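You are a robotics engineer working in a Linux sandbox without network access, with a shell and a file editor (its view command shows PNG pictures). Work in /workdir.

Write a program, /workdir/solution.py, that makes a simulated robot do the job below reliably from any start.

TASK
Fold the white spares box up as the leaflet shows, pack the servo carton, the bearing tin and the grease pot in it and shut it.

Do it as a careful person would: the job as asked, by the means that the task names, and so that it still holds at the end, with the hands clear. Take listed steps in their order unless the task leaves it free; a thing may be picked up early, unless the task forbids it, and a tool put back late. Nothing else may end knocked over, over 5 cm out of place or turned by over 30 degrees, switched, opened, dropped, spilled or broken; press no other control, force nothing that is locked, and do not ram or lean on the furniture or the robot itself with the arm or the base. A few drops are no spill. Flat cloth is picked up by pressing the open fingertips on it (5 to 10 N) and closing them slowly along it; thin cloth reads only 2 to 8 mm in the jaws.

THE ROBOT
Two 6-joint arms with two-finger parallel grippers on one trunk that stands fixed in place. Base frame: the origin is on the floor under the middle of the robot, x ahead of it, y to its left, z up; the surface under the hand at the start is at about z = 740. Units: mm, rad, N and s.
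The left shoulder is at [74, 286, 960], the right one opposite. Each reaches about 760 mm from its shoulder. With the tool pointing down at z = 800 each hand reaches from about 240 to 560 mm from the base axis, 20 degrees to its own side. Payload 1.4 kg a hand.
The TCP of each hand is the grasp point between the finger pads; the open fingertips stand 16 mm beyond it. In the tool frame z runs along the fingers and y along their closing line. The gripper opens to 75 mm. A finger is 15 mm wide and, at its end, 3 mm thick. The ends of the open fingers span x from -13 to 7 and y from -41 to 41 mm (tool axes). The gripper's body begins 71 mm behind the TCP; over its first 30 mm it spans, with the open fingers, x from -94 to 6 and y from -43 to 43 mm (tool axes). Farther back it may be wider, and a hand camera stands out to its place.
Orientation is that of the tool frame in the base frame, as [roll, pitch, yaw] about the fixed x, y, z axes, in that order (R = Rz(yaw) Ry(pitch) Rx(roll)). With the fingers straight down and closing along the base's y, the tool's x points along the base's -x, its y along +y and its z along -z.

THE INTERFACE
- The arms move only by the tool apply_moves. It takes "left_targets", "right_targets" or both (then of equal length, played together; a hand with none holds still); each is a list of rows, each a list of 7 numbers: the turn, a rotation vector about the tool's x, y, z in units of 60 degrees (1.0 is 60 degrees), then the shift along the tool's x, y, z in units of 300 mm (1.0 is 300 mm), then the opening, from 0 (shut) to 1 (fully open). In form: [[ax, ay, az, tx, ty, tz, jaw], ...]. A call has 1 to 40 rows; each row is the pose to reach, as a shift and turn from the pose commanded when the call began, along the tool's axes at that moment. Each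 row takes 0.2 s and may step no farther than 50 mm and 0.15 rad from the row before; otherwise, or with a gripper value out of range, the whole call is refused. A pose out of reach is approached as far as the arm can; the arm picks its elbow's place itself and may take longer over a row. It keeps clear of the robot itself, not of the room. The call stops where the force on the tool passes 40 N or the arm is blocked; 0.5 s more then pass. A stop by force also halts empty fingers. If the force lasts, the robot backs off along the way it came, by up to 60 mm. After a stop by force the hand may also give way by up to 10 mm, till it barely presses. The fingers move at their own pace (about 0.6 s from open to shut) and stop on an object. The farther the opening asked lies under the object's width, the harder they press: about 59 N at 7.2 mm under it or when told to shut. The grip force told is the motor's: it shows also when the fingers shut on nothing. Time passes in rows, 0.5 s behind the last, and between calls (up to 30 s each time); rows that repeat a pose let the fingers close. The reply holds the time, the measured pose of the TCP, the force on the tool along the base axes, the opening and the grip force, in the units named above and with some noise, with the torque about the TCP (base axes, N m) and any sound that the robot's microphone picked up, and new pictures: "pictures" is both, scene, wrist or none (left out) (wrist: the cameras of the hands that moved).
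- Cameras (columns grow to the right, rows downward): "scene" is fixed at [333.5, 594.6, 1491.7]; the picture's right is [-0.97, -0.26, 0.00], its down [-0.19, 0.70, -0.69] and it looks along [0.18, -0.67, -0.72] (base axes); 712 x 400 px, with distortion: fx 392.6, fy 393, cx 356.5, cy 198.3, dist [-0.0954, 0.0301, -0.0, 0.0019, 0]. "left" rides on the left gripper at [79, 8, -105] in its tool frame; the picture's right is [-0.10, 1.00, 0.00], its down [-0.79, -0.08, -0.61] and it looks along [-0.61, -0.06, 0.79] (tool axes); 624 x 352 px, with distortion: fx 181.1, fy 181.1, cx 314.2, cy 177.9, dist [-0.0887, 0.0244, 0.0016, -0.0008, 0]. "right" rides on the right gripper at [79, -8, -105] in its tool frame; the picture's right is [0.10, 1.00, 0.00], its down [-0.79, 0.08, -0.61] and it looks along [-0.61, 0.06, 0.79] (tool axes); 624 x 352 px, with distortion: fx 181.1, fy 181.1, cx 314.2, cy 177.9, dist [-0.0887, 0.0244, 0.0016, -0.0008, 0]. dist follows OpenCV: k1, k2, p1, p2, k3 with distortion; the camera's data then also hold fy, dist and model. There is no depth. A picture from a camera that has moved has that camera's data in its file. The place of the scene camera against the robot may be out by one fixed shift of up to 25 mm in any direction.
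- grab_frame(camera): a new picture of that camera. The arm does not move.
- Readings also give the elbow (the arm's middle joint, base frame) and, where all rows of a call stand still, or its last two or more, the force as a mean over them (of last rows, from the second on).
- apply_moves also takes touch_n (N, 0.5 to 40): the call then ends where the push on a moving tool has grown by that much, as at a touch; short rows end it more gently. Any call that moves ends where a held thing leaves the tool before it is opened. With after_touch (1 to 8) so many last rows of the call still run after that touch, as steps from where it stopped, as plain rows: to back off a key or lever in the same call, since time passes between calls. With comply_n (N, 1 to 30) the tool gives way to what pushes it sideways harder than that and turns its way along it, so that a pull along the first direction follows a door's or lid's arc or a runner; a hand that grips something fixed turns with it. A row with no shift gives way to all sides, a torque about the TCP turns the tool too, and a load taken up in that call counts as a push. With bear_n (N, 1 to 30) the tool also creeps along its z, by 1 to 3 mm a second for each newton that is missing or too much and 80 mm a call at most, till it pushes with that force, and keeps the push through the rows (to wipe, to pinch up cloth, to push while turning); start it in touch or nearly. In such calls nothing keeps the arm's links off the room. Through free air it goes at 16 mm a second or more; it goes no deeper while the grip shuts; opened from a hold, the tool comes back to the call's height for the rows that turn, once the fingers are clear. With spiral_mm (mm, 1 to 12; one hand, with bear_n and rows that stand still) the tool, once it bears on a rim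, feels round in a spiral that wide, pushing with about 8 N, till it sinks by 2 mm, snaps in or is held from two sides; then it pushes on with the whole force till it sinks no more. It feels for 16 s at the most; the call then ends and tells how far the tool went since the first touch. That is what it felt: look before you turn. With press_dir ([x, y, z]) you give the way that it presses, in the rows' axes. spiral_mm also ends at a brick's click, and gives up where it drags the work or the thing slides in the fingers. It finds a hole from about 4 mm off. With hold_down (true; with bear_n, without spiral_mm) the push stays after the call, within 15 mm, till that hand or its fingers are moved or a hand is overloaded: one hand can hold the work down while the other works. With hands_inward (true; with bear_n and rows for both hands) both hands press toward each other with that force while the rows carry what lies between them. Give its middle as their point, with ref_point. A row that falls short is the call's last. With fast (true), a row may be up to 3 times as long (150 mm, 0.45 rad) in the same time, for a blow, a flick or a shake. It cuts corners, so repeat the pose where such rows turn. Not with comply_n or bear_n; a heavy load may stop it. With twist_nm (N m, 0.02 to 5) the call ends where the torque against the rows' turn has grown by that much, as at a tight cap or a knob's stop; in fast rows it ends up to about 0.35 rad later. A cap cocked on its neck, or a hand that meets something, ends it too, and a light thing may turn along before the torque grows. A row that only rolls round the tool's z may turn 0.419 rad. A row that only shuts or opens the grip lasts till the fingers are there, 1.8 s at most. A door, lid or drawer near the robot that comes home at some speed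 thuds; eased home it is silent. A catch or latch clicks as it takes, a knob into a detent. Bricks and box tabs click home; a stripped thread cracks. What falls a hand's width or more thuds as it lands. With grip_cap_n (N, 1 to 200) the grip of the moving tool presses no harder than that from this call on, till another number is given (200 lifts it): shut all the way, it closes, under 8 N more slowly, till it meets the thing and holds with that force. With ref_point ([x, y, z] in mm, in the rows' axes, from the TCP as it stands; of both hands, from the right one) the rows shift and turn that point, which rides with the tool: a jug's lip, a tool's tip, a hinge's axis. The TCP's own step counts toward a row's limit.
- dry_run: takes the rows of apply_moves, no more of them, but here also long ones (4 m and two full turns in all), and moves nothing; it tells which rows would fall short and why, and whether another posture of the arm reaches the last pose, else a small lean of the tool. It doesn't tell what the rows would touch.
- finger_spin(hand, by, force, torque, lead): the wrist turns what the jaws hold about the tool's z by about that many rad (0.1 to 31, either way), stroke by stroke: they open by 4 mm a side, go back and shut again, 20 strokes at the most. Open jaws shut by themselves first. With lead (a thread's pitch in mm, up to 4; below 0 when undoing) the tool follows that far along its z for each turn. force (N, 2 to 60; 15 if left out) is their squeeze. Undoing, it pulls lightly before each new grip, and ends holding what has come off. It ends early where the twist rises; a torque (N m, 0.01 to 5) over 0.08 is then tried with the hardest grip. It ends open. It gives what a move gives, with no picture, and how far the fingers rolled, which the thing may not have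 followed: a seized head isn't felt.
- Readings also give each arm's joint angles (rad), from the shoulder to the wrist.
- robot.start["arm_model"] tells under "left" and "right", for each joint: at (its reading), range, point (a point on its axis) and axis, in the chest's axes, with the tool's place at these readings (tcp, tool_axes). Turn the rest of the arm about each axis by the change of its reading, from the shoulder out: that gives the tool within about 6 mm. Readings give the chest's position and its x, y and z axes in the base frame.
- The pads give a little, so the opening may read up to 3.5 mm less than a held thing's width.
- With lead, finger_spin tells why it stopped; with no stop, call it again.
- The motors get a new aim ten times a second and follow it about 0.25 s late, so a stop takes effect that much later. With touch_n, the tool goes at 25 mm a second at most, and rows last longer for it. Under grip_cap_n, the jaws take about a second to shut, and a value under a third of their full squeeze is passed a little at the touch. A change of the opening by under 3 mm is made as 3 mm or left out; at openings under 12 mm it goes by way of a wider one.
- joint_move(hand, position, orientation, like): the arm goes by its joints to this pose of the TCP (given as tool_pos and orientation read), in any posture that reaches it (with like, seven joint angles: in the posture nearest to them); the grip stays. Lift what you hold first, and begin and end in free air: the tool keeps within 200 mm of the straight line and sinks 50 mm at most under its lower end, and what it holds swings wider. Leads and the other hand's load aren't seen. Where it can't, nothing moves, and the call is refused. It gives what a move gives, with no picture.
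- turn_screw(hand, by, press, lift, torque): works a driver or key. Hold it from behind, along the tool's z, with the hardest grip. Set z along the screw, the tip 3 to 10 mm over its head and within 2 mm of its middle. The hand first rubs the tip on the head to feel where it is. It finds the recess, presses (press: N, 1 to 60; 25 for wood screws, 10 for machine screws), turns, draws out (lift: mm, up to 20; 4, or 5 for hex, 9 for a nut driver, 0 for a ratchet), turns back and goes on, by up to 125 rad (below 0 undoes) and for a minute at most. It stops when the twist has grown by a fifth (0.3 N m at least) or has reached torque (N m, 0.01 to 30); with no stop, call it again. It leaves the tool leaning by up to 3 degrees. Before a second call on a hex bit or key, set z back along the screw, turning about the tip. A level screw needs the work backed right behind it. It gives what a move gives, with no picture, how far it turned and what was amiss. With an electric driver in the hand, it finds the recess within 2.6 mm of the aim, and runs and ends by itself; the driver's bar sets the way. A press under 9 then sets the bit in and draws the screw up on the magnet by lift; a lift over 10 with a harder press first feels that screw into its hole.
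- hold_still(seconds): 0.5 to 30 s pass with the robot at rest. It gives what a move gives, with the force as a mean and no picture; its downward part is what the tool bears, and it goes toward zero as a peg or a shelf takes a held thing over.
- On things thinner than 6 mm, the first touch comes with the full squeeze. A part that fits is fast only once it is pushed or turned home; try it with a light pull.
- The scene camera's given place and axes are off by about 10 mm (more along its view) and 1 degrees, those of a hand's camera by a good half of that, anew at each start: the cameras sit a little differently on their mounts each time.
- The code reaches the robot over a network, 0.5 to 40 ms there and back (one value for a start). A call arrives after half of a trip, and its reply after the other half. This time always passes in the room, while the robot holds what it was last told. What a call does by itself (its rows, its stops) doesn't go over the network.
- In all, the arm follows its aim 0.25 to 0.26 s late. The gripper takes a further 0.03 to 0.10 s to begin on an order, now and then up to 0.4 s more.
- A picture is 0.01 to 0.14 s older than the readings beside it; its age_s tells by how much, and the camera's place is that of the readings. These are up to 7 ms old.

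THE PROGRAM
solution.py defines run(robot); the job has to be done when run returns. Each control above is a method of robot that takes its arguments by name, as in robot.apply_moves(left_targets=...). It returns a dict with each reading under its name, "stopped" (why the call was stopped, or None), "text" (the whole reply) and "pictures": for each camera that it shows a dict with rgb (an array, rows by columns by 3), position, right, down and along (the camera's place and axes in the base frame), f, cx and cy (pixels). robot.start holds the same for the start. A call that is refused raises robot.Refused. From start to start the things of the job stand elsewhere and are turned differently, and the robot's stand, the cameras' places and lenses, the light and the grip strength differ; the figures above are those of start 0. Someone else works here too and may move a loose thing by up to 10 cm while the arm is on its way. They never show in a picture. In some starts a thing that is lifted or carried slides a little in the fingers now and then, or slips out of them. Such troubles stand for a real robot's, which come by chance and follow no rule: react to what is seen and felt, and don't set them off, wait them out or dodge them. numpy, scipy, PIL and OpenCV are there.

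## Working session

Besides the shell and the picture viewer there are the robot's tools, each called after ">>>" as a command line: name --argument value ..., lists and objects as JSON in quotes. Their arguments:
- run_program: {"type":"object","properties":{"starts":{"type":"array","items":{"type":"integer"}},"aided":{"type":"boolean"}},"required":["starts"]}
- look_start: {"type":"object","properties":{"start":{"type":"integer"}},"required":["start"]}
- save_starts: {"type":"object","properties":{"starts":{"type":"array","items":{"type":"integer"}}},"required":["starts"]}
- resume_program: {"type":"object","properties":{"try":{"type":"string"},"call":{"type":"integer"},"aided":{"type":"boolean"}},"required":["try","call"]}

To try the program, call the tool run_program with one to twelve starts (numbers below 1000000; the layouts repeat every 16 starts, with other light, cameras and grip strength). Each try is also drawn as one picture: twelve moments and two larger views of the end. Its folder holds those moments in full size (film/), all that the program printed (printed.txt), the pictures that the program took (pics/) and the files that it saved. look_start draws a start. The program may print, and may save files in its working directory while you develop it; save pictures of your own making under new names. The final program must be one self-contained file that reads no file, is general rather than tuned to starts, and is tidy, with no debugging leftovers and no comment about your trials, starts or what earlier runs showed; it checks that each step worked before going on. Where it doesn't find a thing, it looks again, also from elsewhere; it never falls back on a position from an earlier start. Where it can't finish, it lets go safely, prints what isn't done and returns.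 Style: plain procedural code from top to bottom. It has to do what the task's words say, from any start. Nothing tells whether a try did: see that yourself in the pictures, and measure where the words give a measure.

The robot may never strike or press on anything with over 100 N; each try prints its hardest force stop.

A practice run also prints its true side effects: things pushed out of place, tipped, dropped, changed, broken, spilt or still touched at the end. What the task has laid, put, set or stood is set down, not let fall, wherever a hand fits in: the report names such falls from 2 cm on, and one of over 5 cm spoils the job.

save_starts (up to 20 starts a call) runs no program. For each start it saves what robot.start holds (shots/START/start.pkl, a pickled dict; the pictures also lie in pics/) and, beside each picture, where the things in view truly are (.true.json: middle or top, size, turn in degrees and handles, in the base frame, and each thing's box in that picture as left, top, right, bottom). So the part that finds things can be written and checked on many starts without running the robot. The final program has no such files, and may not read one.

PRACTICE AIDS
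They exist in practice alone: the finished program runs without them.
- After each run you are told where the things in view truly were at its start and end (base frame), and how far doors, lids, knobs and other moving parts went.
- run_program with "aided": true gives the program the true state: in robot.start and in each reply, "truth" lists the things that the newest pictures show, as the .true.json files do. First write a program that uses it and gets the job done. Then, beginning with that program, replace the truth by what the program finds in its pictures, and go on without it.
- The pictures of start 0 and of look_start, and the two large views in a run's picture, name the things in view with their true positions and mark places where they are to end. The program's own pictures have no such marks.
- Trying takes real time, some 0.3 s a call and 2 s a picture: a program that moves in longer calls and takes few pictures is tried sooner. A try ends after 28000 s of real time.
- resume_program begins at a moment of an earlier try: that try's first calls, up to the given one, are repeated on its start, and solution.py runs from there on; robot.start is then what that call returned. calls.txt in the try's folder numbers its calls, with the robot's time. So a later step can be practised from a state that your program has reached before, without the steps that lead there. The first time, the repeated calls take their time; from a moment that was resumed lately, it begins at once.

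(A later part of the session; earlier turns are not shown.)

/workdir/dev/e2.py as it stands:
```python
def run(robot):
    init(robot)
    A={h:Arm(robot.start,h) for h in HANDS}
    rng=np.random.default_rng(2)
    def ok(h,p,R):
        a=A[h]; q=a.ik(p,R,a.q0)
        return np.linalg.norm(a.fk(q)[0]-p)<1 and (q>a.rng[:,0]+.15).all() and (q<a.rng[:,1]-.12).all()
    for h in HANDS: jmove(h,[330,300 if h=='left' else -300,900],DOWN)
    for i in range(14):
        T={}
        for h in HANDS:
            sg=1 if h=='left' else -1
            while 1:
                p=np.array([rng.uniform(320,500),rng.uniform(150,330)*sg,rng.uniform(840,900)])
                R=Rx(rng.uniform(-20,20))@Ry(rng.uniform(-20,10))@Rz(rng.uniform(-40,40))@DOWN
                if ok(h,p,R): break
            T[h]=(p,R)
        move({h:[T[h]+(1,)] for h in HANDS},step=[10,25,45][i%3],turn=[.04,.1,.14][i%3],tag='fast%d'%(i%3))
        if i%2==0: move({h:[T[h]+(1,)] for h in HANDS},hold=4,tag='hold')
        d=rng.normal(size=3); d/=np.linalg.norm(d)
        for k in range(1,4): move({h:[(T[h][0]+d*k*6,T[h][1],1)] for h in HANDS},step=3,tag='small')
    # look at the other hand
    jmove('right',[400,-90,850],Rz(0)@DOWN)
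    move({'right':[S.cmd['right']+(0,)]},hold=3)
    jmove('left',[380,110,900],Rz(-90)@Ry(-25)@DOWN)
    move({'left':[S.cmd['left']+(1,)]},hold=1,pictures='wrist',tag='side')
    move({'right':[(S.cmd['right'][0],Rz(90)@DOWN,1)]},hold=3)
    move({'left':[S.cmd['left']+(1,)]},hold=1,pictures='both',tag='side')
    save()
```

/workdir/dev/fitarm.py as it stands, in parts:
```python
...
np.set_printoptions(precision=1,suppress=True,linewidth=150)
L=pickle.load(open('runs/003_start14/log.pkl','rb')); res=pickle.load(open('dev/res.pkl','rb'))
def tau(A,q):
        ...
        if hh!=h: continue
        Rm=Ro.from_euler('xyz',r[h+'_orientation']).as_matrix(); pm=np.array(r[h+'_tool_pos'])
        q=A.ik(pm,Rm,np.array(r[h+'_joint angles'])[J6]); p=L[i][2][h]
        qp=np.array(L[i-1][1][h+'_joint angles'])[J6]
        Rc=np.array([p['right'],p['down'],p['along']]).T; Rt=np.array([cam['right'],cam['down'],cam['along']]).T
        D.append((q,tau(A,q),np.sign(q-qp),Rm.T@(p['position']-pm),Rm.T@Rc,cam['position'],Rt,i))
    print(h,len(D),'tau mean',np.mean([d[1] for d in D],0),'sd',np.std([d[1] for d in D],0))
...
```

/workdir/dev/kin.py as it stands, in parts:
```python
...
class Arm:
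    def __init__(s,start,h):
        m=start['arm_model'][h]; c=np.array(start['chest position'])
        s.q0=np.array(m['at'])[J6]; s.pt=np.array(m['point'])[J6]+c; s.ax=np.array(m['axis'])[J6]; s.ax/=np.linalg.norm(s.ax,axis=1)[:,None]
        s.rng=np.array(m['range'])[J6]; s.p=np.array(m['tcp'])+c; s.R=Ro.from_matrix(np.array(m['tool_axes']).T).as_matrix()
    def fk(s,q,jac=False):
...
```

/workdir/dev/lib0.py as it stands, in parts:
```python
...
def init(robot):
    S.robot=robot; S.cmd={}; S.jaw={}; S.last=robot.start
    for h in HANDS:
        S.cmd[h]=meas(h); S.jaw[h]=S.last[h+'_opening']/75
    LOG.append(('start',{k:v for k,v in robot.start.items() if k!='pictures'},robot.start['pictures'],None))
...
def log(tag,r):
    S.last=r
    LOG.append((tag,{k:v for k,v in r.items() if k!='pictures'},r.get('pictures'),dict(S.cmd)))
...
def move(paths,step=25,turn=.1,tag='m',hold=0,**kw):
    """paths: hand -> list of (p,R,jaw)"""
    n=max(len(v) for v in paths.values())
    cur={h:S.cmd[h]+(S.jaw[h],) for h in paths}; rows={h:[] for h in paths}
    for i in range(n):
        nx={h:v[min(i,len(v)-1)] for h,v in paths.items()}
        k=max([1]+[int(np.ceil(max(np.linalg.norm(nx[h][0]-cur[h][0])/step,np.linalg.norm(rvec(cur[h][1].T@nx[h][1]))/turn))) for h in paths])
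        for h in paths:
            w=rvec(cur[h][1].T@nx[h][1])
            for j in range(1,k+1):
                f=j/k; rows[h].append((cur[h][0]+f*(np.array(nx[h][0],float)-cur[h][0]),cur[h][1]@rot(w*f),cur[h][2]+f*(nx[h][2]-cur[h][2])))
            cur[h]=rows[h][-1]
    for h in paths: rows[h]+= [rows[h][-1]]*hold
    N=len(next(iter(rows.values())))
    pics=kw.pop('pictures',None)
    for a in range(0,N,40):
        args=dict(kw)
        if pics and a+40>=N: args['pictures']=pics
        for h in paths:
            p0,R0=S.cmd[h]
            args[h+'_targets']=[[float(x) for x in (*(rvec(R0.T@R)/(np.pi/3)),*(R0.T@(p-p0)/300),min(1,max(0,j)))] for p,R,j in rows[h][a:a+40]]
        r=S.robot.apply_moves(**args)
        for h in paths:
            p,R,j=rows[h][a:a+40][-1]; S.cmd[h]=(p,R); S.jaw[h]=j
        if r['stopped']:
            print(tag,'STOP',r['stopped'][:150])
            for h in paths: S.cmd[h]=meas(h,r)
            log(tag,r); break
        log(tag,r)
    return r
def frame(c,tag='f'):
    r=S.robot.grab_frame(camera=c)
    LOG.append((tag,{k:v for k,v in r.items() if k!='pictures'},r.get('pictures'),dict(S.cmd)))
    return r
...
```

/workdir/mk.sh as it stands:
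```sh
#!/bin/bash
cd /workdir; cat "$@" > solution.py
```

```bash
cd /workdir; cat > dev/core.py <<'E'
"""Fold the spares box, pack the three parts and shut it.

Lengths are in mm.  The box frame has its origin on the table under the middle
of the floor panel, y toward the lid and z up.  A hand's pose is the middle of
its fingertips and the tool's axes.
"""
import cv2
import numpy as np
from scipy.spatial.transform import Rotation

HANDS = ("left", "right")
TABLE = 740.0
CARD = 3.0
TIP = 16.0
JAW = 75.0
DOWN = np.diag([-1.0, 1.0, -1.0])
UP = np.array([0.0, 0.0, 1.0])
JOINTS = [0, 1, 3, 4, 5, 6]
DEADBAND = np.array([5.0, 12.0, 10.0, 7.0, 6.0, 9.0]) / 1000
STIFFNESS = np.array([80.0, 80.0, 80.0, 10.0, 10.0, 10.0]) * 1000

# What the program knows: the robot, the arms' state and the filter's estimate.
S = {}


class Trouble(Exception):
    """A step did not work."""


# ---------------------------------------------------------------- geometry

def vec(*values):
    return np.array(values, float)


def rot(turn):
    return cv2.Rodrigues(np.asarray(turn, float))[0]


def rotvec(matrix):
    return Rotation.from_matrix(matrix).as_rotvec()


def about(axis, degrees):
    return rot(np.eye(3)["xyz".index(axis)] * np.radians(degrees))


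def unit(v):
    return v / (np.linalg.norm(v, axis=-1, keepdims=True) + 1e-12)


def blank_panels():
    """The die-cut blank: name -> (parent, point on the crease, outward way, outline)."""
    def strip(half0, y0, half1, y1):
        return [(-half0, y0), (half0, y0), (half1, y1), (-half1, y1)]

    panels = {
        "floor": (None, None, None, strip(91.5, -74.1, 91.5, 74.1)),
        "front": ("floor", (0, -74.1), (0, -1), strip(90.7, -74.1, 90.7, -125)),
        "top": ("front", (0, -125), (0, -1), strip(88.4, -125, 88.4, -132)),
        "inner": ("top", (0, -132), (0, -1), strip(88.2, -132, 85.3, -180.5)),
        "back": ("floor", (0, 74.1), (0, 1), strip(90.5, 74.1, 90.5, 125.1)),
        "lid": ("back", (0, 125.1), (0, 1), strip(87.2, 125.1, 87.2, 262.6)),
        "flap": ("lid", (0, 262.6), (0, 1), strip(81.3, 262.6, 70, 306)),
    }
    for s, tag in ((-1, "-"), (1, "+")):
        wall = [(91.5, -70.7), (142, -70.7), (142, 70.7), (91.5, 70.7)]
        ear = [(93.6, 70.7), (140, 70.7), (140, 111.5), (131, 129.7), (93.6, 129.7)]
        wing = [(87.2, 131), (100, 136.5), (113.5, 152), (128.5, 179.5), (128.5, 240), (87.2, 257)]
        tab = [(32, -180.5), (67, -180.5), (66, -184), (33, -184)]
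        panels["side" + tag] = ("floor", (91.5 * s, 0), (s, 0), [(x * s, y) for x, y in wall])
        for e, end in ((-1, "front"), (1, "back")):
            panels[end + " ear" + tag] = ("side" + tag, (117 * s, 70.7 * e), (0, e),
                                          [(x * s, y * e) for x, y in ear])
        panels["wing" + tag] = ("lid", (87.2 * s, 194), (s, 0), [(x * s, y) for x, y in wing])
        panels["tab" + tag] = ("inner", None, None, [(x * s, y) for x, y in tab])
    for name, (parent, point, way, outline) in panels.items():
        outline = np.array(outline, float)
        if cv2.contourArea(outline.astype(np.float32), oriented=True) < 0:
            outline = outline[::-1]
        panels[name] = (parent, point, way, outline)
    return panels


PANELS = blank_panels()
CREASES = [name for name in PANELS if PANELS[name][1] is not None]

# Places in the filter's state.  An arm has joint offsets, joint sag and its camera's mount.
ARM = {"left": 0, "right": 18}
SCENE, BOX, FOLD = 36, 42, 48
SHAKE = FOLD + len(CREASES)
STATES = SHAKE + 6


def box_frame(x=None):
    x = S["x"] if x is None else x
    return x[BOX:BOX + 3] + UP * TABLE, rot([x[BOX + 3], x[BOX + 4], 0]) @ rot(UP * x[BOX + 5])


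def fold(name):
    return float(np.degrees(S["x"][FOLD + CREASES.index(name)]))


def panel_frames(x):
    """Per panel (origin, axes) that take the flat blank's coordinates to the base frame."""
    origin, axes = box_frame(x)
    frames = {"floor": (origin + axes[:, 2] * CARD / 2, axes)}
    for name, (parent, point, way, _) in PANELS.items():
        if parent is not None:
            origin, axes = frames[parent]
            if point is not None:
                turn = rot(np.cross(vec(*way, 0), UP) * x[FOLD + CREASES.index(name)])
                pivot = vec(*point, 0)
                origin, axes = origin + axes @ (pivot - turn @ pivot), axes @ turn
            frames[name] = (origin, axes)
    return frames


# -------------------------------------------------------------- kinematics

def forward(hand, q):
    """Fingertip place, tool axes, and each joint's axis and point."""
    model = S["model"][hand]
    turn, shift, axes, points = np.eye(3), np.zeros(3), [], []
    for axis, point, angle in zip(model["axes"], model["points"], q - model["at"]):
        axes.append(turn @ axis)
        points.append(turn @ point + shift)
        step = rot(axis * angle)
        shift = shift + turn @ (point - step @ point)
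        turn = turn @ step
    return turn @ model["tip"] + shift, turn @ model["tool"], np.array(axes), np.array(points)


def inverse(hand, tip, tool, q):
    """Joint angles for a pose, and by how much (mm) they miss it within the joints' range."""
    low, high = S["model"][hand]["range"].T
    for _ in range(40):
        now, axes_now, axes, points = forward(hand, q)
        error = np.r_[tip - now, 150 * rotvec(tool @ axes_now.T)]
        if np.abs(error).max() < 0.02:
            break
        jac = np.vstack([np.cross(axes, now - points).T, 150 * axes.T])
        step = np.linalg.solve(jac.T @ jac + 10 * np.eye(6), jac.T @ error)
        q = np.clip(q + step * min(1.0, 0.3 / np.abs(step).max()), low, high)
    return q, float(np.linalg.norm(error))


def sag_levers(hand, q):
    """How the hand's weight loads each joint, in dm about its usual lever."""
    tip, tool, axes, points = forward(hand, q)
    levers = np.cross(axes, tip + tool @ vec(-40, 0, -110) - points)[:, 2]
    return (levers - vec(0, -400, -280, 0, 0, 0)) / 100


def true_joints(hand, q, x=None):
    x = S["x"] if x is None else x
    k = ARM[hand]
    return q + x[k:k + 6] + x[k + 6:k + 12] * sag_levers(hand, q)


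def motor_joints(hand, tip, tool, q):
    """The readings at which the hand truly has this pose, and how far (mm) it falls short."""
    miss = 0.0
    for _ in range(2):
        off_tip, off_tool = forward(hand, true_joints(hand, q))[:2]
        read_tip, read_tool = forward(hand, q)[:2]
        q, miss = inverse(hand, tip + read_tip - off_tip, read_tool @ off_tool.T @ tool, q)
    off = true_joints(hand, q) - q
    for _ in range(2):
        now, axes_now, axes, points = forward(hand, q + off)
        jac = np.vstack([np.cross(axes, now - points).T, 150 * axes.T])
        error = np.r_[tip - now, 150 * rotvec(tool @ axes_now.T)]
        if miss < 1:
            q = q + np.linalg.solve(jac.T @ jac + 10 * np.eye(6), jac.T @ error)
    return q, miss


def read_pose(hand, reply):
    tool = Rotation.from_euler("xyz", reply[hand + "_orientation"]).as_matrix()
    return np.array(reply[hand + "_tool_pos"]) + tool[:, 2] * TIP, tool


def read_joints(hand, reply=None):
    reply = reply or S["reply"]
    rough = np.array(reply[hand + "_joint angles"])[JOINTS]
    fine, miss = inverse(hand, *read_pose(hand, reply), rough)
    return fine if miss < 1 and np.abs(fine - rough).max() < 0.02 else rough


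def hand_pose(hand):
    """Where the hand truly is."""
    return forward(hand, true_joints(hand, read_joints(hand)))[:2]


def aimed_pose(hand):
    """Where the hand was last sent."""
    return forward(hand, true_joints(hand, S["aim"][hand]))[:2]


def begin(robot):
    start = robot.start
    S.update(robot=robot, reply=start, model={}, aim={}, sent={}, jaw={}, drift={}, push={}, mount={})
    for hand in HANDS:
        model, chest = start["arm_model"][hand], np.array(start["chest position"])
        tool = Rotation.from_matrix(np.array(model["tool_axes"]).T).as_matrix()
        S["model"][hand] = {
            "at": np.array(model["at"])[JOINTS], "axes": unit(np.array(model["axis"])[JOINTS]),
            "points": np.array(model["point"])[JOINTS] + chest, "tool": tool,
            "tip": np.array(model["tcp"]) + chest + tool[:, 2] * TIP,
            "range": np.array(model["range"])[JOINTS] + vec(0.09, -0.09)}
        S["aim"][hand] = read_joints(hand)
        S["sent"][hand] = read_pose(hand, start)
        S["jaw"][hand] = start[hand + "_opening"]
        S["drift"][hand] = np.zeros(6)
        S["push"][hand] = np.zeros(3)
    arm = [0.03, 0.04, 0.04, 0.06, 0.04, 0.03, 1e-5, 0.006, 0.006, 0.01, 0.01, 0.005, 6, 4, 7, 0.01, 0.01, 0.01]
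    spread = arm + arm + [20] * 3 + [0.02] * 3 + [40, 40, 0.2, 0.001, 0.001, 0.1] + [0.004] * len(CREASES) + [1] * 6
    S["x"], S["cov"] = np.zeros(STATES), np.diag(np.square(spread))


# ------------------------------------------------------------------ motion

def plan(hand, poses, forces):
    """Poses to command so that the soft, sticky joints pass through the given ones."""
    q, drift, steps = S["aim"][hand], S["drift"][hand], []
    for (tip, tool, jaw), force in zip(poses, forces):
        before = q
        q, miss = motor_joints(hand, tip, tool, q)
        if miss > 3:
            raise Trouble("the %s hand does not reach %s" % (hand, np.round(tip)))
        drift = np.clip(drift + (q - before) / (0.25 * DEADBAND), -1, 1)
        _, _, axes, points = forward(hand, q)
        lead = drift * DEADBAND + np.cross(axes, tip - points) @ force / STIFFNESS
        steps.append((forward(hand, q + lead)[:2], jaw, q, drift, force))
    return steps


def row(sent, pose, jaw):
    (tip0, tool0), (tip, tool) = sent, pose
    shift = tool0.T @ (tip - tool[:, 2] * TIP - tip0 + tool0[:, 2] * TIP) / 300
    turn = rotvec(tool0.T @ tool) / (np.pi / 3)
    return [float(v) for v in (*turn, *shift, np.clip(jaw / JAW, 0, 1))]


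def resync(hand):
    """After a move fell short: make the commanded pose a known one again."""
    tip, tool = read_pose(hand, S["reply"])
    try:
        S["reply"] = S["robot"].joint_move(
            hand=hand, position=[float(v) for v in tip - tool[:, 2] * TIP],
            orientation=[float(v) for v in Rotation.from_matrix(tool).as_euler("xyz")])
    except S["robot"].Refused:
        pass
    S["sent"][hand], S["aim"][hand] = (tip, tool), read_joints(hand)
    S["drift"][hand], S["push"][hand] = np.zeros(6), np.zeros(3)


def move(paths, step=30.0, rest=0, push=None, **options):
    """Take each hand through its (tip, tool, jaw) poses; push: hand -> force (N) to end with."""
    now = {hand: (*aimed_pose(hand), S["jaw"][hand]) for hand in paths}
    poses = {hand: [] for hand in paths}
    for i in range(max(len(path) for path in paths.values())):
        goal = {hand: path[min(i, len(path) - 1)] for hand, path in paths.items()}
        turns = {hand: rotvec(now[hand][1].T @ goal[hand][1]) for hand in paths}
        count = max(max(np.linalg.norm(goal[hand][0] - now[hand][0]) / step,
                        np.linalg.norm(turns[hand]) / min(0.11, step / 120)) for hand in paths)
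        count = max(1, int(np.ceil(count - 1e-6)))
        for hand in paths:
            (tip0, tool0, jaw0), (tip, _, jaw) = now[hand], goal[hand]
            poses[hand] += [(tip0 + f * (tip - tip0), tool0 @ rot(f * turns[hand]), jaw0 + f * (jaw - jaw0))
                            for f in np.arange(1, count + 1) / count]
        now = goal
    steps = {}
    for hand in paths:
        force0, force = S["push"][hand], (push or {}).get(hand, S["push"][hand])
        changes = int(np.ceil(np.linalg.norm(force - force0) / 3))
        extra = max([rest] + [int(np.ceil(np.linalg.norm(f - S["push"][h]) / 3)) - len(poses[hand])
                              for h, f in (push or {}).items()])
        poses[hand] += poses[hand][-1:] * extra
        shares = np.minimum(1, np.arange(1, len(poses[hand]) + 1) / max(1, changes))
        steps[hand] = plan(hand, poses[hand], [force0 + f * (force - force0) for f in shares])
    for first in range(0, len(steps[next(iter(paths))]), 40):
        batch = {hand: steps[hand][first:first + 40] for hand in paths}
        rows = {hand + "_targets": [row(S["sent"][hand], pose, jaw) for pose, jaw, *_ in batch[hand]]
                for hand in paths}
        reply = S["reply"] = S["robot"].apply_moves(**rows, **options)
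        for hand in paths:
            S["sent"][hand], S["jaw"][hand], S["aim"][hand], S["drift"][hand], S["push"][hand] = batch[hand][-1]
        note("move", reply)
        short = [str(value) for key, value in reply.items() if "out of reach" in key]
        if reply["stopped"] or short:
            for hand in paths:
                resync(hand)
            raise Trouble("a move ended early: %s" % (reply["stopped"] or short[0]))


def settle(hand, within=0.8):
    """In free air: nudge the joints that friction left off their aim."""
    for _ in range(3):
        aim, q = S["aim"][hand], read_joints(hand)
        if np.linalg.norm(forward(hand, aim)[0] - forward(hand, q)[0]) < within:
            return
        lead = S["drift"][hand] * DEADBAND
        off = aim - q
        lead = np.where(np.abs(off) < 0.001, lead, np.where(off * lead > 0, lead + off, np.sign(off) * DEADBAND * 0.9))
        pose = forward(hand, aim + lead)[:2]
        rows = {hand + "_targets": [row(S["sent"][hand], pose, S["jaw"][hand])] * 2}
        S["reply"] = S["robot"].apply_moves(**rows)
        S["sent"][hand], S["drift"][hand] = pose, lead / DEADBAND
        note("settle", S["reply"])


# ------------------------------------------------------------------ vision

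def camera_pose(camera, shot, x):
    """Place and axes (columns: right, down, along) of a camera, with its errors applied."""
    if camera == "scene":
        place = shot["position"] + x[SCENE:SCENE + 3]
        axes = rot(x[SCENE + 3:SCENE + 6]) @ np.array([shot["right"], shot["down"], shot["along"]]).T
        return place, axes
    k = ARM[camera] + 12
    tip, tool = forward(camera, true_joints(camera, shot["joints"], x))[:2]
    tip, tool = tip + x[SHAKE:SHAKE + 3], rot(x[SHAKE + 3:]) @ tool
    place, axes = S["mount"][camera]
    return tip + tool @ (place + x[k:k + 3]), tool @ rot(x[k + 3:k + 6]) @ axes


def project(shot, pose, points):
    local = (points - pose[0]) @ pose[1]
    depth = np.maximum(local[..., 2], 1.0)
    u, v = local[..., 0] / depth, local[..., 1] / depth
    k1, k2, p1, p2, k3 = shot.get("dist", np.zeros(5))
    r = np.minimum(u * u + v * v, 9.0)
    gain = 1 + r * (k1 + r * (k2 + r * k3))
    return np.stack([shot["f"] * (u * gain + 2 * p1 * u * v + p2 * (r + 2 * u * u)) + shot["cx"],
                     shot.get("fy", shot["f"]) * (v * gain + p1 * (r + 2 * v * v) + 2 * p2 * u * v) + shot["cy"]], -1)


def sample(image, pixels, border=cv2.BORDER_REPLICATE):
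    pixels = pixels.astype(np.float32)
    return cv2.remap(image, pixels[..., 0], pixels[..., 1], cv2.INTER_LINEAR, borderMode=border)


def snap(camera):
    reply = S["robot"].grab_frame(camera=camera)
    shot = dict(reply["pictures"][camera], camera=camera)
    shot["smooth"] = cv2.GaussianBlur(shot["rgb"].astype(np.float32), (0, 0), 0.7)
    if camera != "scene":
        readings = reply if camera + "_tool_pos" in reply else S["reply"]
        shot["joints"] = read_joints(camera, readings)
        if camera not in S["mount"]:
            tip, tool = read_pose(camera, readings)
            axes = Rotation.from_matrix(np.array([shot["right"], shot["down"], shot["along"]]).T).as_matrix()
            S["mount"][camera] = (tool.T @ (shot["position"] - tip), tool.T @ axes)
    note("snap", reply, shot)
    return shot


def warmth(colour):
    return (colour[..., 0] - colour[..., 2]) / (colour[..., 0] + colour[..., 2] + 1)


def first_panel(frames, eye, points):
    """Along each ray from the eye through a point: share of the way to the nearest card."""
    nearest = np.full(len(points), np.inf)
    for name, (origin, axes) in frames.items():
        start, rays = (eye - origin) @ axes, (points - eye) @ axes
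        share = -start[2] / np.where(np.abs(rays[:, 2]) < 1e-9, 1e-9, rays[:, 2])
        hits = start[:2] + share[:, None] * rays[:, :2]
        outline = PANELS[name][3]
        sides = unit(np.roll(outline, -1, 0) - outline)
        gaps = hits[:, None] - outline
        inside = (sides[:, 0] * gaps[..., 1] - sides[:, 1] * gaps[..., 0] > -0.3).all(1) & (share > 0)
        nearest = np.where(inside, np.minimum(nearest, share), nearest)
    return nearest


def outline_points(spacing=5.0):
    """Points along every panel's edges: panel, place, way along the edge."""
    names, places, ways = [], [], []
    for name, (_, _, _, outline) in PANELS.items():
        for a, b in zip(outline, np.roll(outline, -1, 0)):
            length = np.linalg.norm(b - a)
            count = int((length - 4) / spacing)
            for i in range(count):
                names.append(name)
                places.append(vec(*(a + (b - a) * (2 + (i + 0.5) / count * (length - 4)) / length), 0))
                ways.append(vec(*(b - a) / length, 0))
    return np.array(names), np.array(places), np.array(ways)


EDGE_PANEL, EDGE_PLACE, EDGE_WAY = outline_points()


def silhouette(shot, x):
    """The card's outline against the table as the camera should see it."""
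    frames, pose = panel_frames(x), camera_pose(shot["camera"], shot, x)
    points, ways, outs = np.zeros((3, len(EDGE_PLACE), 3))
    facing = np.zeros(len(EDGE_PLACE))
    for name, (origin, axes) in frames.items():
        own = EDGE_PANEL == name
        height = (pose[0] - origin) @ axes[:, 2]
        points[own] = origin + (EDGE_PLACE[own] + UP * np.sign(height) * CARD / 2) @ axes.T
        ways[own] = EDGE_WAY[own] @ axes.T
        outs[own] = np.cross(EDGE_WAY[own], UP) @ axes.T
        facing[own] = abs(height)
    pixels = project(shot, pose, points)
    slope = np.stack([project(shot, pose, points + 0.1 * d) - pixels for d in np.eye(3)], -1) / 0.1
    along = np.einsum("nij,nj->ni", slope, ways)
    normals = unit(along[:, ::-1] * vec(1, -1))
    normals *= np.sign(np.einsum("ni,nij,nj->n", normals, slope, outs))[:, None]
    gains = np.einsum("ni,nij->nj", normals, slope)
    scale = np.linalg.norm(gains, axis=1) + 1e-9
    distance = np.linalg.norm(points - pose[0], axis=1)
    height, width = shot["rgb"].shape[:2]
    keep = ((points - pose[0]) @ pose[1][:, 2] > 0.42 * distance) & (facing > 0.1 * distance)
    keep &= (pixels > 3).all(1) & (pixels < vec(width - 4, height - 4)).all(1)
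    across = gains / scale[:, None]
    for gap in (2.5 + 0.5 / scale, 3.0 + 2.5 / scale):
        keep &= np.isinf(first_panel(frames, pose[0], points + across * gap[:, None]))
    weights = np.minimum(1.0, np.linalg.norm(along, axis=1) * 5 / 4)
    return {"panels": EDGE_PANEL[keep], "points": points[keep], "pixels": pixels[keep], "normals": normals[keep],
            "gains": gains[keep], "weights": weights[keep], "frames": frames, "pose": pose}


def edge_jacobian(shot, x, view):
    """How far each outline point moves across its edge (px) for a change of each state."""
    points, gains, camera = view["points"], view["gains"], shot["camera"]
    jac = np.zeros((len(points), STATES))

    def turning(pivot):
        return np.cross(points - pivot, gains)

    jac[:, BOX:BOX + 3], jac[:, BOX + 3:BOX + 6] = gains, turning(box_frame(x)[0])
    for name in set(view["panels"]):
        own, part = view["panels"] == name, name
        while part != "floor":
            parent, point, way, _ = PANELS[part]
            if point is not None:
                origin, axes = view["frames"][parent]
                axis = axes @ np.cross(vec(*way, 0), UP)
                jac[own, FOLD + CREASES.index(part)] = turning(origin + axes @ vec(*point, 0))[own] @ axis
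            part = parent
    eye = view["pose"][0]
    if camera == "scene":
        jac[:, SCENE:SCENE + 3], jac[:, SCENE + 3:SCENE + 6] = -gains, -turning(eye)
    else:
        k = ARM[camera]
        tip, tool, axes, pivots = forward(camera, true_joints(camera, shot["joints"], x))
        jac[:, k:k + 6] = -np.stack([turning(pivot) @ axis for axis, pivot in zip(axes, pivots)], 1)
        jac[:, k + 6:k + 12] = jac[:, k:k + 6] * sag_levers(camera, shot["joints"])
        jac[:, k + 12:k + 15], jac[:, k + 15:k + 18] = -gains @ tool, -turning(eye) @ tool
        jac[:, SHAKE:SHAKE + 3], jac[:, SHAKE + 3:] = -gains, -turning(tip)
    return jac


def edge_strength(shot, view, offsets):
    """Per outline point and offset (px): how much it looks like card giving way to table."""
    colours = sample(shot["smooth"], view["pixels"][:, None] + offsets[None, :, None] * view["normals"][:, None])
    blue, warm = np.log(colours[..., 2] + 15), warmth(colours)
    drop = colours[:, 3:-7, 2] - colours[:, 7:-3, 2]
    browner = warm[:, 10:] - warm[:, :-10]
    fits = (browner > 0.07) & (blue[:, :-10] - blue[:, 10:] > 0.12)
    return offsets[5:-5], drop / (colours[:, :-10, 2] + 15), fits


def find_edges(shot, view, reach):
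    """Offset (px) of the best edge within reach of each outline point, and whether there is one."""
    widest = np.ceil(reach.max())
    offsets, drop, fits = edge_strength(shot, view, np.arange(-widest - 3, widest + 3.1, 0.5))
    score = np.minimum(drop, 0.3 + 0.1 * drop) * fits * (np.abs(offsets) <= reach[:, None])
    score = score * (1 - 0.3 * (offsets / reach[:, None]) ** 2)
    score[:, 1:-1] *= (drop[:, 1:-1] >= drop[:, :-2]) & (drop[:, 1:-1] >= drop[:, 2:])
    best, rows = np.argmax(score[:, 1:-1], 1) + 1, np.arange(len(score))
    before, peak, after = (drop[rows, best + i] for i in (-1, 0, 1))
    fine = np.clip(0.25 * (before - after) / np.minimum(before - 2 * peak + after, -1e-6), -0.25, 0.25)
    return offsets[best] + fine, score[rows, best] > 0.06


def loosen(index, spread, value=None):
    """Tell the filter that a state may have changed (and what it is likely to be now)."""
    S["cov"][index, index] += spread ** 2
    if value is not None:
        S["x"][index] = value


def loosen_box(shift, degrees):
    for index, spread in ((BOX, shift), (BOX + 1, shift), (BOX + 5, np.radians(degrees))):
        loosen(index, spread)


def expect(name, degrees, spread):
    loosen(FOLD + CREASES.index(name), np.radians(spread), np.radians(degrees))


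def fit(shot, start=None):
    """Fit the filter's estimate to the card's outline in a picture: (state, covariance, matches, points)."""
    prior, cov = S["x"].copy(), S["cov"].copy()
    prior[SHAKE:] = 0
    cov[SHAKE:], cov[:, SHAKE:] = 0, 0
    cov[SHAKE:, SHAKE:] = np.diag(np.square([0.8, 0.8, 0.8, 0.004, 0.004, 0.004]))
    x, known, after = (prior if start is None else start).copy(), np.linalg.inv(cov), cov
    good = found = np.zeros(0, bool)
    for limit in (30, 22, 15, 10, 6, 4, 3, 2.5):
        view = silhouette(shot, x)
        if len(view["points"]) < 5:
            return prior, cov, 0, 0
        jac = edge_jacobian(shot, x, view)
        reach = np.clip(2 + 2.5 * np.sqrt(np.einsum("ni,ij,nj->n", jac, cov, jac)), 2.5, limit)
        offsets, found = find_edges(shot, view, reach)
        change = np.zeros(STATES)
        for _ in range(5):
            misfit = offsets - jac @ change
            weights = found * view["weights"] / (1 + (misfit / (0.35 * reach)) ** 2) ** 2 / (0.4 + 0.1 * reach) ** 2
            after = np.linalg.inv(known + jac.T @ (weights[:, None] * jac))
            change = after @ (jac.T @ (weights * offsets) + known @ (prior - x))
        x = x + change
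        good = found & (np.abs(offsets - jac @ change) < 1.0)
    return x, (after + after.T) / 2, int(good.sum()), len(found)


def look(*cameras):
    """Take pictures and update the estimate; gives the number of outline points that matched."""
    total = 0
    for camera in cameras:
        shot = snap(camera)
        x, cov, matches, points = fit(shot)
        if matches >= 12:
            S["x"], S["cov"] = x, cov
            total += matches
        note("fit", None, shot, matches, points)
    return total


def top_view(shot, x, xs, ys, height):
    """The picture as seen from above, for a level plane; rows run along x, columns along y."""
    grid = np.stack([*np.meshgrid(xs, ys, indexing="ij"), np.full((len(xs), len(ys)), height)], -1)
    pose = camera_pose(shot["camera"], shot, x)
    pixels = project(shot, pose, grid)
    pixels[unit(grid - pose[0]) @ pose[1][:, 2] < 0.42] = -9
    return sample(shot["smooth"], pixels, cv2.BORDER_CONSTANT)


def match_blank(shot, yaws):
    """Search the table for the flat blank: (x, y, yaw, score)."""
    cell, half = 4.0, 90
    xs, ys = np.arange(-260, 1000, cell), np.arange(-700, 900, cell)
    view = top_view(shot, S["x"], xs, ys, TABLE + CARD)
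    warm, bright = warmth(view), view[..., 0] > 55
    middle = bright & (np.abs(xs - 450) < 200)[:, None] & (np.abs(ys - 50) < 400)
    if middle.sum() < 500:
        return 0.0, 0.0, 0.0, 0.0
    split = (np.percentile(warm[middle], 8) + np.percentile(warm[middle], 85)) / 2
    card = (np.clip((split - warm) / 0.05, -1, 1) * bright).astype(np.float32)
    best = (0.0, 0.0, 0.0, -1.0)
    for yaw in yaws:
        shape = np.zeros((2 * half + 1,) * 2, np.uint8)
        for _, _, _, outline in PANELS.values():
            corners = outline @ rot(UP * yaw)[:2, :2].T / cell + half
            cv2.fillPoly(shape, [np.round(corners[:, ::-1] * 16).astype(np.int32)], 1, shift=4)
        shape = cv2.morphologyEx(shape, cv2.MORPH_CLOSE, np.ones((3, 3)))
        rim = shape - cv2.erode(shape, np.ones((11, 11)))
        ring = cv2.dilate(shape, np.ones((11, 11))) - shape
        pattern = (0.3 * shape / shape.sum() + 0.25 * rim / rim.sum() - 0.45 * ring / ring.sum()).astype(np.float32)
        _, score, _, (j, i) = cv2.minMaxLoc(cv2.matchTemplate(card, pattern, cv2.TM_CCORR))
        if score > best[3]:
            best = (xs[i + half], ys[j + half], yaw, score)
    return best


def acquire(shot, found):
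    """Fit a picture in which the flat blank was found at (x, y, yaw) by the camera's present estimate."""
    x, cov = S["x"], S["cov"]
    guess = x.copy()
    guess[[BOX, BOX + 1, BOX + 5]] = found[0], found[1], x[BOX + 5] + wrap(found[2] - x[BOX + 5])
    x, cov, matches, points = fit(shot, guess)
    note("fit", None, dict(shot, x=x), matches, points)
    if matches < 60:
        return False
    S["x"], S["cov"] = x, cov
    return True


def wrap(angle):
    return (angle + np.pi) % (2 * np.pi) - np.pi


def find_fingertips(shot):
    """Pixels of the two open fingertips in a hand camera's picture, or None."""
    place, axes = S["mount"][shot["camera"]]
    red, tips = shot["smooth"][..., 0], []
    for side in (-1, 1):
        u, v = np.round(project(shot, (place, axes), vec(4.5, side * 38.5, 0))).astype(int)
        patch = cv2.resize(red[v - 22:v + 38, u - 24:u + 24], None, fx=4, fy=4, interpolation=cv2.INTER_LINEAR)
        dark, light = np.percentile(patch[-40:], 12), np.percentile(patch[:80], 30)
        if light < 1.6 * dark:
            return None
        _, labels, stats, _ = cv2.connectedComponentsWithStats((patch < (dark + light) / 2).astype(np.uint8))
        if len(stats) < 2:
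            return None
        rows, columns = np.nonzero(labels == 1 + np.argmax(stats[1:, cv2.CC_STAT_AREA]))
        end = columns[rows < rows.min() + 8]
        if rows.min() < 8 or np.ptp(end) > 36:
            return None
        tips.append(((end.mean() + 0.5) / 4 - 0.5 + u - 24, rows.min() / 4 - 0.5 + v - 22))
    return np.array(tips)


def fit_mount(shot, tips):
    """Correct a hand camera's mount so that the open fingertips are where it sees them."""
    hand = shot["camera"]
    k, (place, axes) = ARM[hand] + 12, S["mount"][hand]
    ends = np.array([vec(4.5, side * (S["reply"][hand + "_opening"] / 2 + 1.2), 0) for side in (-1, 1)])

    def seen(x):
        return project(shot, (place + x[k:k + 3], rot(x[k + 3:k + 6]) @ axes), ends).ravel()

    prior, x, cov = S["x"], S["x"].copy(), S["cov"]
    for _ in range(3):
        jac = np.zeros((4, STATES))
        for i in range(k, k + 6):
            jac[:, i] = (seen(x + 1e-4 * np.eye(STATES)[i]) - seen(x)) / 1e-4
        gain = cov @ jac.T @ np.linalg.inv(jac @ cov @ jac.T + np.diag([0.3, 0.6, 0.3, 0.6]) ** 2)
        x = prior + gain @ (tips.ravel() - seen(x) + jac @ (x - prior))
    S["x"], S["cov"] = x, cov - gain @ jac @ cov
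E
cat > dev/dbg.py <<'E'


# ---- development only
import pickle, copy
LOG=[]
def note(kind,reply,shot=None,*more):
    e={'kind':kind,'tag':S.get('tag'),'more':more,'x':S['x'].copy(),'aim':dict(S['aim']),'sent':dict(S['sent']),'drift':dict(S['drift'])}
    if reply is not None: e['reply']={k:v for k,v in reply.items() if k not in('pictures','text')}; e['text']=[l for l in reply.get('text','').split('\n') if not l.startswith(('left_','right_','chest','clock')) and 'joints allow' not in l]
    if reply is not None and 'truth' in reply: S['truth']=reply['truth']
    if kind=='snap': e['shot']={k:v for k,v in shot.items() if k!='smooth'}; e['cov']=S['cov'].astype(np.float64)
    if kind=='fit' and 'x' in shot: e['x']=shot['x']
    LOG.append(e)
OUT=[]
def say(*a):
    OUT.append(' '.join(str(np.round(v,1)) if isinstance(v,(np.ndarray,float)) else str(v) for v in a))
def dump():
    pickle.dump({'log':LOG,'model':S['model'],'mount':S['mount'],'S':{k:v for k,v in S.items() if k not in('robot','reply')}},open('log.pkl','wb'))
    open('out.txt','w').write('\n'.join(OUT)+'\n')
NAMES={'left side':'side-','right side':'side+','left front ear':'front ear-','right front ear':'front ear+','left back ear':'back ear-','right back ear':'back ear+','front wall':'front','wall top':'top','inner wall':'inner','back wall':'back','lid':'lid','lid flap':'flap','left lid wing':'wing-','right lid wing':'wing+'}
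def tangles(tr=None):
    return {NAMES[t['name'][17:]]:t['now'] for t in (tr or S.get('truth',[])) if 'now' in t and t['name'][17:] in NAMES}
def tbox(tr=None):
    for t in (tr or S.get('truth',[])):
        if t['name']=='white spares box': return t['centre'],t['yaw'],t['tilt']
def tsay(label,cam='scene'):
    if cam: snap(cam)
    say(label,tbox(),{k:round(v) for k,v in tangles().items() if abs(v)>1.5})
def run(robot):
    try: job(robot)
    except Exception as e:
        import traceback; say(traceback.format_exc()[-900:])
    dump()
E
cat > dev/view.py <<'E'
import sys,pickle,glob,os
sys.path.insert(0,'/workdir/dev')
import numpy as np,cv2
import core
from core import *
np.set_printoptions(precision=1,suppress=True,linewidth=170)
core.note=lambda *a:None
def load(n=None):
    ds=sorted(glob.glob('/workdir/runs/*'),key=lambda d:int(os.path.basename(d).split('_')[0]))
    d=ds[-1] if n is None else [x for x in ds if int(os.path.basename(x).split('_')[0])==int(n)][0]
    D=pickle.load(open(d+'/log.pkl','rb')); S.update(D['S']); return D['log']
def shots(L):
    out=[]
    for i,e in enumerate(L):
        if e['kind']=='snap':
            s=dict(e['shot']); s['smooth']=cv2.GaussianBlur(s['rgb'].astype(np.float32),(0,0),.7); s['i']=i; s['tag']=e['tag']; s['x0']=e['x']; s['cov0']=e['cov']; s['truth']=e['reply'].get('truth')
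            s['x1']=L[i+1]['x'] if i+1<len(L) and L[i+1]['kind']=='fit' else None
            s['more']=L[i+1]['more'] if s['x1'] is not None else None
            out.append(s)
    return out
def draw(s,x=None,z=1,crop=None,gamma=.75):
    im=(255*(s['rgb']/255.)**gamma).astype(np.uint8)
    im=cv2.resize(im,None,fx=z,fy=z,interpolation=cv2.INTER_CUBIC)
    if x is not None:
        v=silhouette(s,x)
        if len(v['points']):
            o,f=find_edges(s,v,np.full(len(v['points']),2.5))
            for p,g in zip(v['pixels'],f&(np.abs(o)<1)): cv2.circle(im,tuple(np.round(((p+.5)*z-.5)*16).astype(int)),14,(0,255,0) if g else (255,0,0),-1,shift=4)
    if crop is not None: im=im[int(crop[1]*z):int(crop[3]*z),int(crop[0]*z):int(crop[2]*z)].copy()
    if s['camera']!='scene': im=im[::-1,::-1].copy()
    cv2.putText(im,'%s %s'%(s.get('k',''),s['tag'] or ''),(4,14),0,.45,(255,255,0),1)
    return im
def sheet(ims,cols,name='a'):
    h=max(i.shape[0] for i in ims); w=max(i.shape[1] for i in ims); rows=-(-len(ims)//cols)
    W=np.zeros((rows*h,cols*w,3),np.uint8)
    for k,i in enumerate(ims): W[k//cols*h:k//cols*h+i.shape[0],k%cols*w:k%cols*w+i.shape[1]]=i
    cv2.imwrite('/workdir/pics/%s.png'%name,W[...,::-1])
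def boxcrop(s,w=200,h=170):
    c=project(s,camera_pose('scene',s,s['x0']),box_frame(s['x0'])[0]+[0,0,40]); u=int(np.clip(c[0]-w/2,0,712-w)); v=int(np.clip(c[1]-h/2,0,400-h)); return (u,v,u+w,v+h)
if __name__=='__main__':
    # view.py run sel [o] : sel = python slice or comma list of shot numbers; o = overlay
    L=load(None if sys.argv[1]=='-' else sys.argv[1]); SS=shots(L)
    for k,s in enumerate(SS): s['k']=k
    if len(sys.argv)==2:
        print(' | '.join('%d %s %s %s'%(s['k'],s['camera'][0],s['tag'],s['more'] or '') for s in SS)); sys.exit()
    sel=[s for part in sys.argv[2].split(',') for s in (eval('SS[%s]'%part) if ':' in part else [SS[int(part)]])]
    opt=sys.argv[3] if len(sys.argv)>3 else ''
    if 's' in opt: sel=[s for s in sel if s['camera']=='scene']
    if 'w' in opt: sel=[s for s in sel if s['camera']!='scene']
    big=2 if 'b' in opt else 1
    ims=[]
    for s in sel:
        x=(s['x1'] if s['x1'] is not None else s['x0']) if 'o' in opt else None
        if s['camera']=='scene': ims.append(draw(s,x,1.6*big,boxcrop(s,200 if 's' in opt else 290,170 if 's' in opt else 165)))
        else: ims.append(draw(s,x,.75*big))
    sheet(ims,max(1,(4 if 's' in opt else 3)//big+(big==2 and 's' not in opt)))
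E
python3 - <<'E'
import sys; sys.path.insert(0,'dev')
from view import *
import time,json
class R: pass
for i in range(16):
    r=R(); r.start=pickle.load(open(f'shots/{i}/start.pkl','rb')); begin(r)
    s=dict(r.start['pictures']['scene'],camera='scene'); s['smooth']=cv2.GaussianBlur(s['rgb'].astype(np.float32),(0,0),.7)
    t=time.time(); f=match_blank(s,np.radians(np.arange(0,360,4))); t1=time.time()-t
    S['x'][[BOX,BOX+1,BOX+5]]=f[0],f[1],wrap(f[2]); x,cov,m,n=fit(s)
    b=[t for t in json.load(open(f'shots/{i}/pics/000_scene.true.json'))['things'] if t['name']=='white spares box'][0]
    print(i,round(f[3],2),m,n,x[BOX:BOX+2]-b['centre'][:2],round(np.degrees(wrap(x[BOX+5]))-b['yaw'],1),'%.1f %.1f'%(t1,time.time()-t-t1))
E
```

```text
0 0.7 237 276 [5.9 4.6] 0.2 0.6 0.2
1 0.78 228 276 [-2.  16.3] 1.6 0.4 0.1
2 0.9 277 280 [-5.4  7.9] 0.9 0.7 0.2
3 0.72 260 262 [ 3.5 -1.6] 0.1 0.5 0.1
4 0.83 277 279 [  0.3 -10.6] -0.2 0.5 0.1
5 0.91 276 276 [ 19.5 -10.3] 0.2 0.5 0.1
6 0.77 255 263 [-12.3 -20.4] -0.2 0.5 0.2
7 0.71 206 277 [-13.5  17.8] -0.0 0.5 0.1
8 0.79 264 278 [ 6.9 -3.8] -0.5 0.7 0.2
9 0.9 276 278 [-5.3 -6.4] -0.2 0.6 0.2
10 0.69 215 278 [22.4  6.1] 1.6 0.6 0.2
11 0.77 231 262 [2.  9.1] -0.6 0.6 0.2
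12 0.8 276 279 [-4.8 -1. ] 0.1 0.5 0.2
13 0.75 223 264 [-20.5 -18.2] 0.6 0.6 0.2
14 0.91 275 276 [ 0.  18.9] 0.1 0.6 0.2
15 0.69 225 276 [-13.4   3.9] -1.6 0.6 0.2
```

```bash
cd /workdir
cat > dev/x0.py <<'E'


def tool_axes(heading, lean=(0, 0)):
    """Fingers down, the hand's bulk toward heading (degrees), the tips swung toward lean (degrees)."""
    return rot(np.cross(-UP, np.radians(vec(*lean, 0)))) @ about("z", heading) @ DOWN


def at(x, y, z, heading=0.0, lean=(0, 0), jaw=0.0, frame=None):
    """A hand's pose given in the box frame."""
    origin, axes = frame or (box_frame()[0] * vec(1, 1, 0) + UP * TABLE, rot(UP * S["x"][BOX + 5]))
    return origin + axes @ vec(x, y, z), axes @ tool_axes(heading, lean), jaw


WORLD = (UP * TABLE, np.eye(3))
SIDE = {"left": 1, "right": -1}


def natural(hand, p):
    return np.degrees(np.arctan2(p[1] - 300 * SIDE[hand], p[0] - 60))


def easy(hand, x, y, z, turn=0.0, lean=(0, 0), jaw=JAW):
    a = natural(hand, (x, y))
    out = max(0, (np.hypot(x - 60, y - 300 * SIDE[hand]) - 450 + max(0, z - 60) * 0.4) / 4)
    return at(x, y, z, a + turn, np.array(lean) + out * vec(np.cos(np.radians(a)), np.sin(np.radians(a))), jaw, WORLD)


def park(*hands):
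    move({h: [at(310, 370 * SIDE[h], 200, 0, jaw=JAW, frame=WORLD)] for h in hands}, step=45)


def calibrate():
    for h in HANDS:
        resync(h)
    park(*HANDS)
    shot = snap("scene")
    f = match_blank(shot, np.radians(np.arange(0, 360, 4)))
    S["x"][[BOX, BOX + 1, BOX + 5]] = f[0], f[1], wrap(f[2])
    say("scene", acquire(shot, f))
    for h in HANDS:
        c = box_frame()[0]
        s = SIDE[h]
        for i, (dx, dy, z, turn, lean) in enumerate([(-10, 0, 150, 0, (0, 0)), (40, -20, 70, 40, (0, 0)), (-20, -60, 70, -50, (0, 15)), (20, 40, 90, 70, (0, -20))]):
            move({h: [easy(h, c[0] + dx, c[1] + dy * s, z, turn * s, lean)]}, step=45, rest=1)
            shot = snap(h)
            if i == 0:
                tips = find_fingertips(shot)
                say(h, "tips", tips)
                if tips is not None:
                    fit_mount(shot, tips)
                say(acquire(shot, match_blank(shot, S["x"][BOX + 5] + np.radians(np.arange(-12, 13, 3)))))
            else:
                x, cov, m, n = fit(shot)
                say(h, m, n, "tip change", forward(h, true_joints(h, shot["joints"], x))[0] - hand_pose(h)[0], "shake", x[SHAKE:SHAKE + 3], "box", x[BOX:BOX + 2])
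                S["x"], S["cov"] = x, cov
                note("fit", None, shot, m, n)
        p, R = aimed_pose(h)
        move({h: [(p + UP * 40, R, JAW)]})
        if h == "left":
            park(h)
E
cat > dev/x1.py <<'E'
def inbox(h):
    o,A=box_frame(); return (hand_pose(h)[0]-o)@A
def job(robot):
    begin(robot)
    calibrate()
    S['tag']='hold'
    move({'right':[at(0,-120,60,0),at(0,-120,6,0)]})
    move({'right':[at(0,-120,3,0)]},push={'right':vec(0,0,-8)})
    say('hold',inbox('right'),S['reply']['right_force'])
    move({'left':[at(156,10,120),at(156,10,12)]},rest=1)
    settle('left'); look('left'); say('over',inbox('left'))
    move({'left':[at(156,10,0)]},push={'left':vec(0,0,-2)},step=5)
    say('down',inbox('left'),S['reply']['left_force'])
    move({'left':[at(147,10,0)]},push={'left':vec(-3,0,-1)},step=3,rest=1)
    say('edge',inbox('left'),S['reply']['left_force']); S['tag']='edge'; tsay('edge','left')
    def arc(a):
        r=np.interp(a,[0,25,60],[50,47,38]); t=np.radians(a)
        return at(91.5+5+r*np.cos(t)+1.5*np.sin(t),10,r*np.sin(t)-(a>90)*1.5*np.cos(t))
    move({'left':[arc(a) for a in (3,6,10,15,20)]},push={'left':vec(-3,0,0)},rest=1)
    say(inbox('left'),S['reply']['left_force']); S['tag']='20'; tsay('20','left')
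    last=20
    for top in (45,70,90,110,130,150):
        move({'left':[arc(a) for a in np.arange(last,top+1,5)]},push={'left':vec(0,0,0)},rest=1)
        say(inbox('left'),S['reply']['left_force']); S['tag']=str(top); tsay(top,'left')
        if top>=70:
            last=top-50
            move({'left':[arc(a) for a in np.arange(top,last-1,-10)]},rest=1)
            tsay('  back','left')
        else: last=top
    tsay('end')
    robot.hold_still(seconds=20); tsay('later','left')
E
./mk.sh dev/core.py dev/x0.py dev/x1.py dev/dbg.py
```

```text
(no output)
```

>>> run_program --starts '[7]' --aided true

```text
start 7: the program ran to its end; ended at 32 s after 20 calls; force stops 0; side effects: none; picture: runs/005_start7/film.png
truly, at the start (base frame, mm): white spares box middle [290.0, 185.0, 741.0], turned -12.0 degrees; servo carton middle [476.0, -71.0, 750.0], turned 76.0 degrees; white spares box inside top [291.0, 187.0, 743.0], turned -12.0 degrees; bearing tin middle [482.0, -259.0, 749.0], turned 123.0 degrees; grease pot middle [361.0, -94.0, 750.0], turned -64.0 degrees; white spares box right side middle [405.0, 160.0, 741.0], turned to 0.0 degrees (shut 90.0, open 0.0); white spares box right back ear middle [425.0, 258.0, 741.0], turned to 0.0 degrees (shut 90.0, open 0.0); white spares box back wall middle [311.0, 283.0, 741.0], turned to -0.0 degrees (shut 90.0, open 0.0); white spares box right front ear middle [384.0, 63.0, 741.0], turned to -0.0 degrees (shut 90.0, open 0.0); white spares box front wall middle [269.0, 88.0, 741.0], turned to -0.0 degrees (shut 90.0, open 0.0); white spares box wall top middle [263.0, 59.0, 741.0], turned to -0.0 degrees (shut 90.0, open 0.0); white spares box left side middle [176.0, 210.0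, 741.0], turned to -0.0 degrees (shut 90.0, open 0.0); white spares box inner wall middle [257.0, 32.0, 741.0], turned to -0.0 degrees (shut 90.0, open 0.0); white spares box right lid wing middle [436.0, 356.0, 741.0], turned to 0.0 degrees (shut 90.0, open 0.0); white spares box lid middle [331.0, 375.0, 741.0], turned to 0.0 degrees (shut 90.0, open 0.0); white spares box left back ear middle [197.0, 307.0, 741.0], turned to 0.0 degrees (shut 90.0, open 0.0)
truly, at the end (base frame, mm): white spares box middle [290.0, 185.0, 741.0], turned -12.0 degrees; servo carton middle [476.0, -71.0, 750.0], turned 76.0 degrees; white spares box inside top [291.0, 187.0, 743.0], turned -12.0 degrees; bearing tin middle [482.0, -259.0, 749.0], turned 123.0 degrees; white spares box back wall middle [311.0, 283.0, 741.0], turned to -0.0 degrees (shut 90.0, open 0.0); white spares box left side middle [176.0, 210.0, 741.0], turned to -0.0 degrees (shut 90.0, open 0.0); white spares box left back ear middle [197.0, 307.0, 741.0], turned to 0.0 degrees (shut 90.0, open 0.0); white spares box front wall middle [269.0, 88.0, 741.0], turned to -0.0 degrees (shut 90.0, open 0.0); white spares box right side middle [405.0, 160.0, 741.0], turned to 0.0 degrees (shut 90.0, open 0.0); white spares box lid middle [331.0, 375.0, 741.0], turned to 0.0 degrees (shut 90.0, open 0.0); white spares box right back ear middle [425.0, 258.0, 741.0], turned to 0.0 degrees (shut 90.0, open 0.0); white spares box left front ear middle [155.0, 112.0, 741.0], turned to -0.0 degrees (shut 90.0, open 0.0); white spares box wall top middle [263.0, 59.0, 741.0], turned to -0.0 degrees (shut 90.0, open 0.0); white spares box left lid wing middle [228.0, 400.0, 741.0], turned to 0.0 degrees (shut 90.0, open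 0.0); white spares box inner wall middle [257.0, 32.0, 741.0], turned to -0.0 degrees (shut 90.0, open 0.0); white spares box right front ear middle [384.0, 63.0, 741.0], turned to -0.0 degrees (shut 90.0, open 0.0)
truly, parts that move: white spares box right side turns from 90 (shut) to 0 (open) degrees: 0 at the start, 0 to 0 on the way, 0 at the end; white spares box right back ear turns from 90 (shut) to 0 (open) degrees: 0 at the start, 0 to 0 on the way, 0 at the end; white spares box back wall turns from 90 (shut) to 0 (open) degrees: -0 at the start, -0 to -0 on the way, -0 at the end; white spares box right front ear turns from 90 (shut) to 0 (open) degrees: -0 at the start, -0 to -0 on the way, -0 at the end; white spares box front wall turns from 90 (shut) to 0 (open) degrees: -0 at the start, -0 to -0 on the way, -0 at the end; white spares box wall top turns from 90 (shut) to 0 (open) degrees: -0 at the start, -0 to -0 on the way, -0 at the end; white spares box left side turns from 90 (shut) to 0 (open) degrees: -0 at the start, -0 to -0 on the way, -0 at the end; white spares box inner wall turns from 90 (shut) to 0 (open) degrees: -0 at the start, -0 to -0 on the way, -0 at the end
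```

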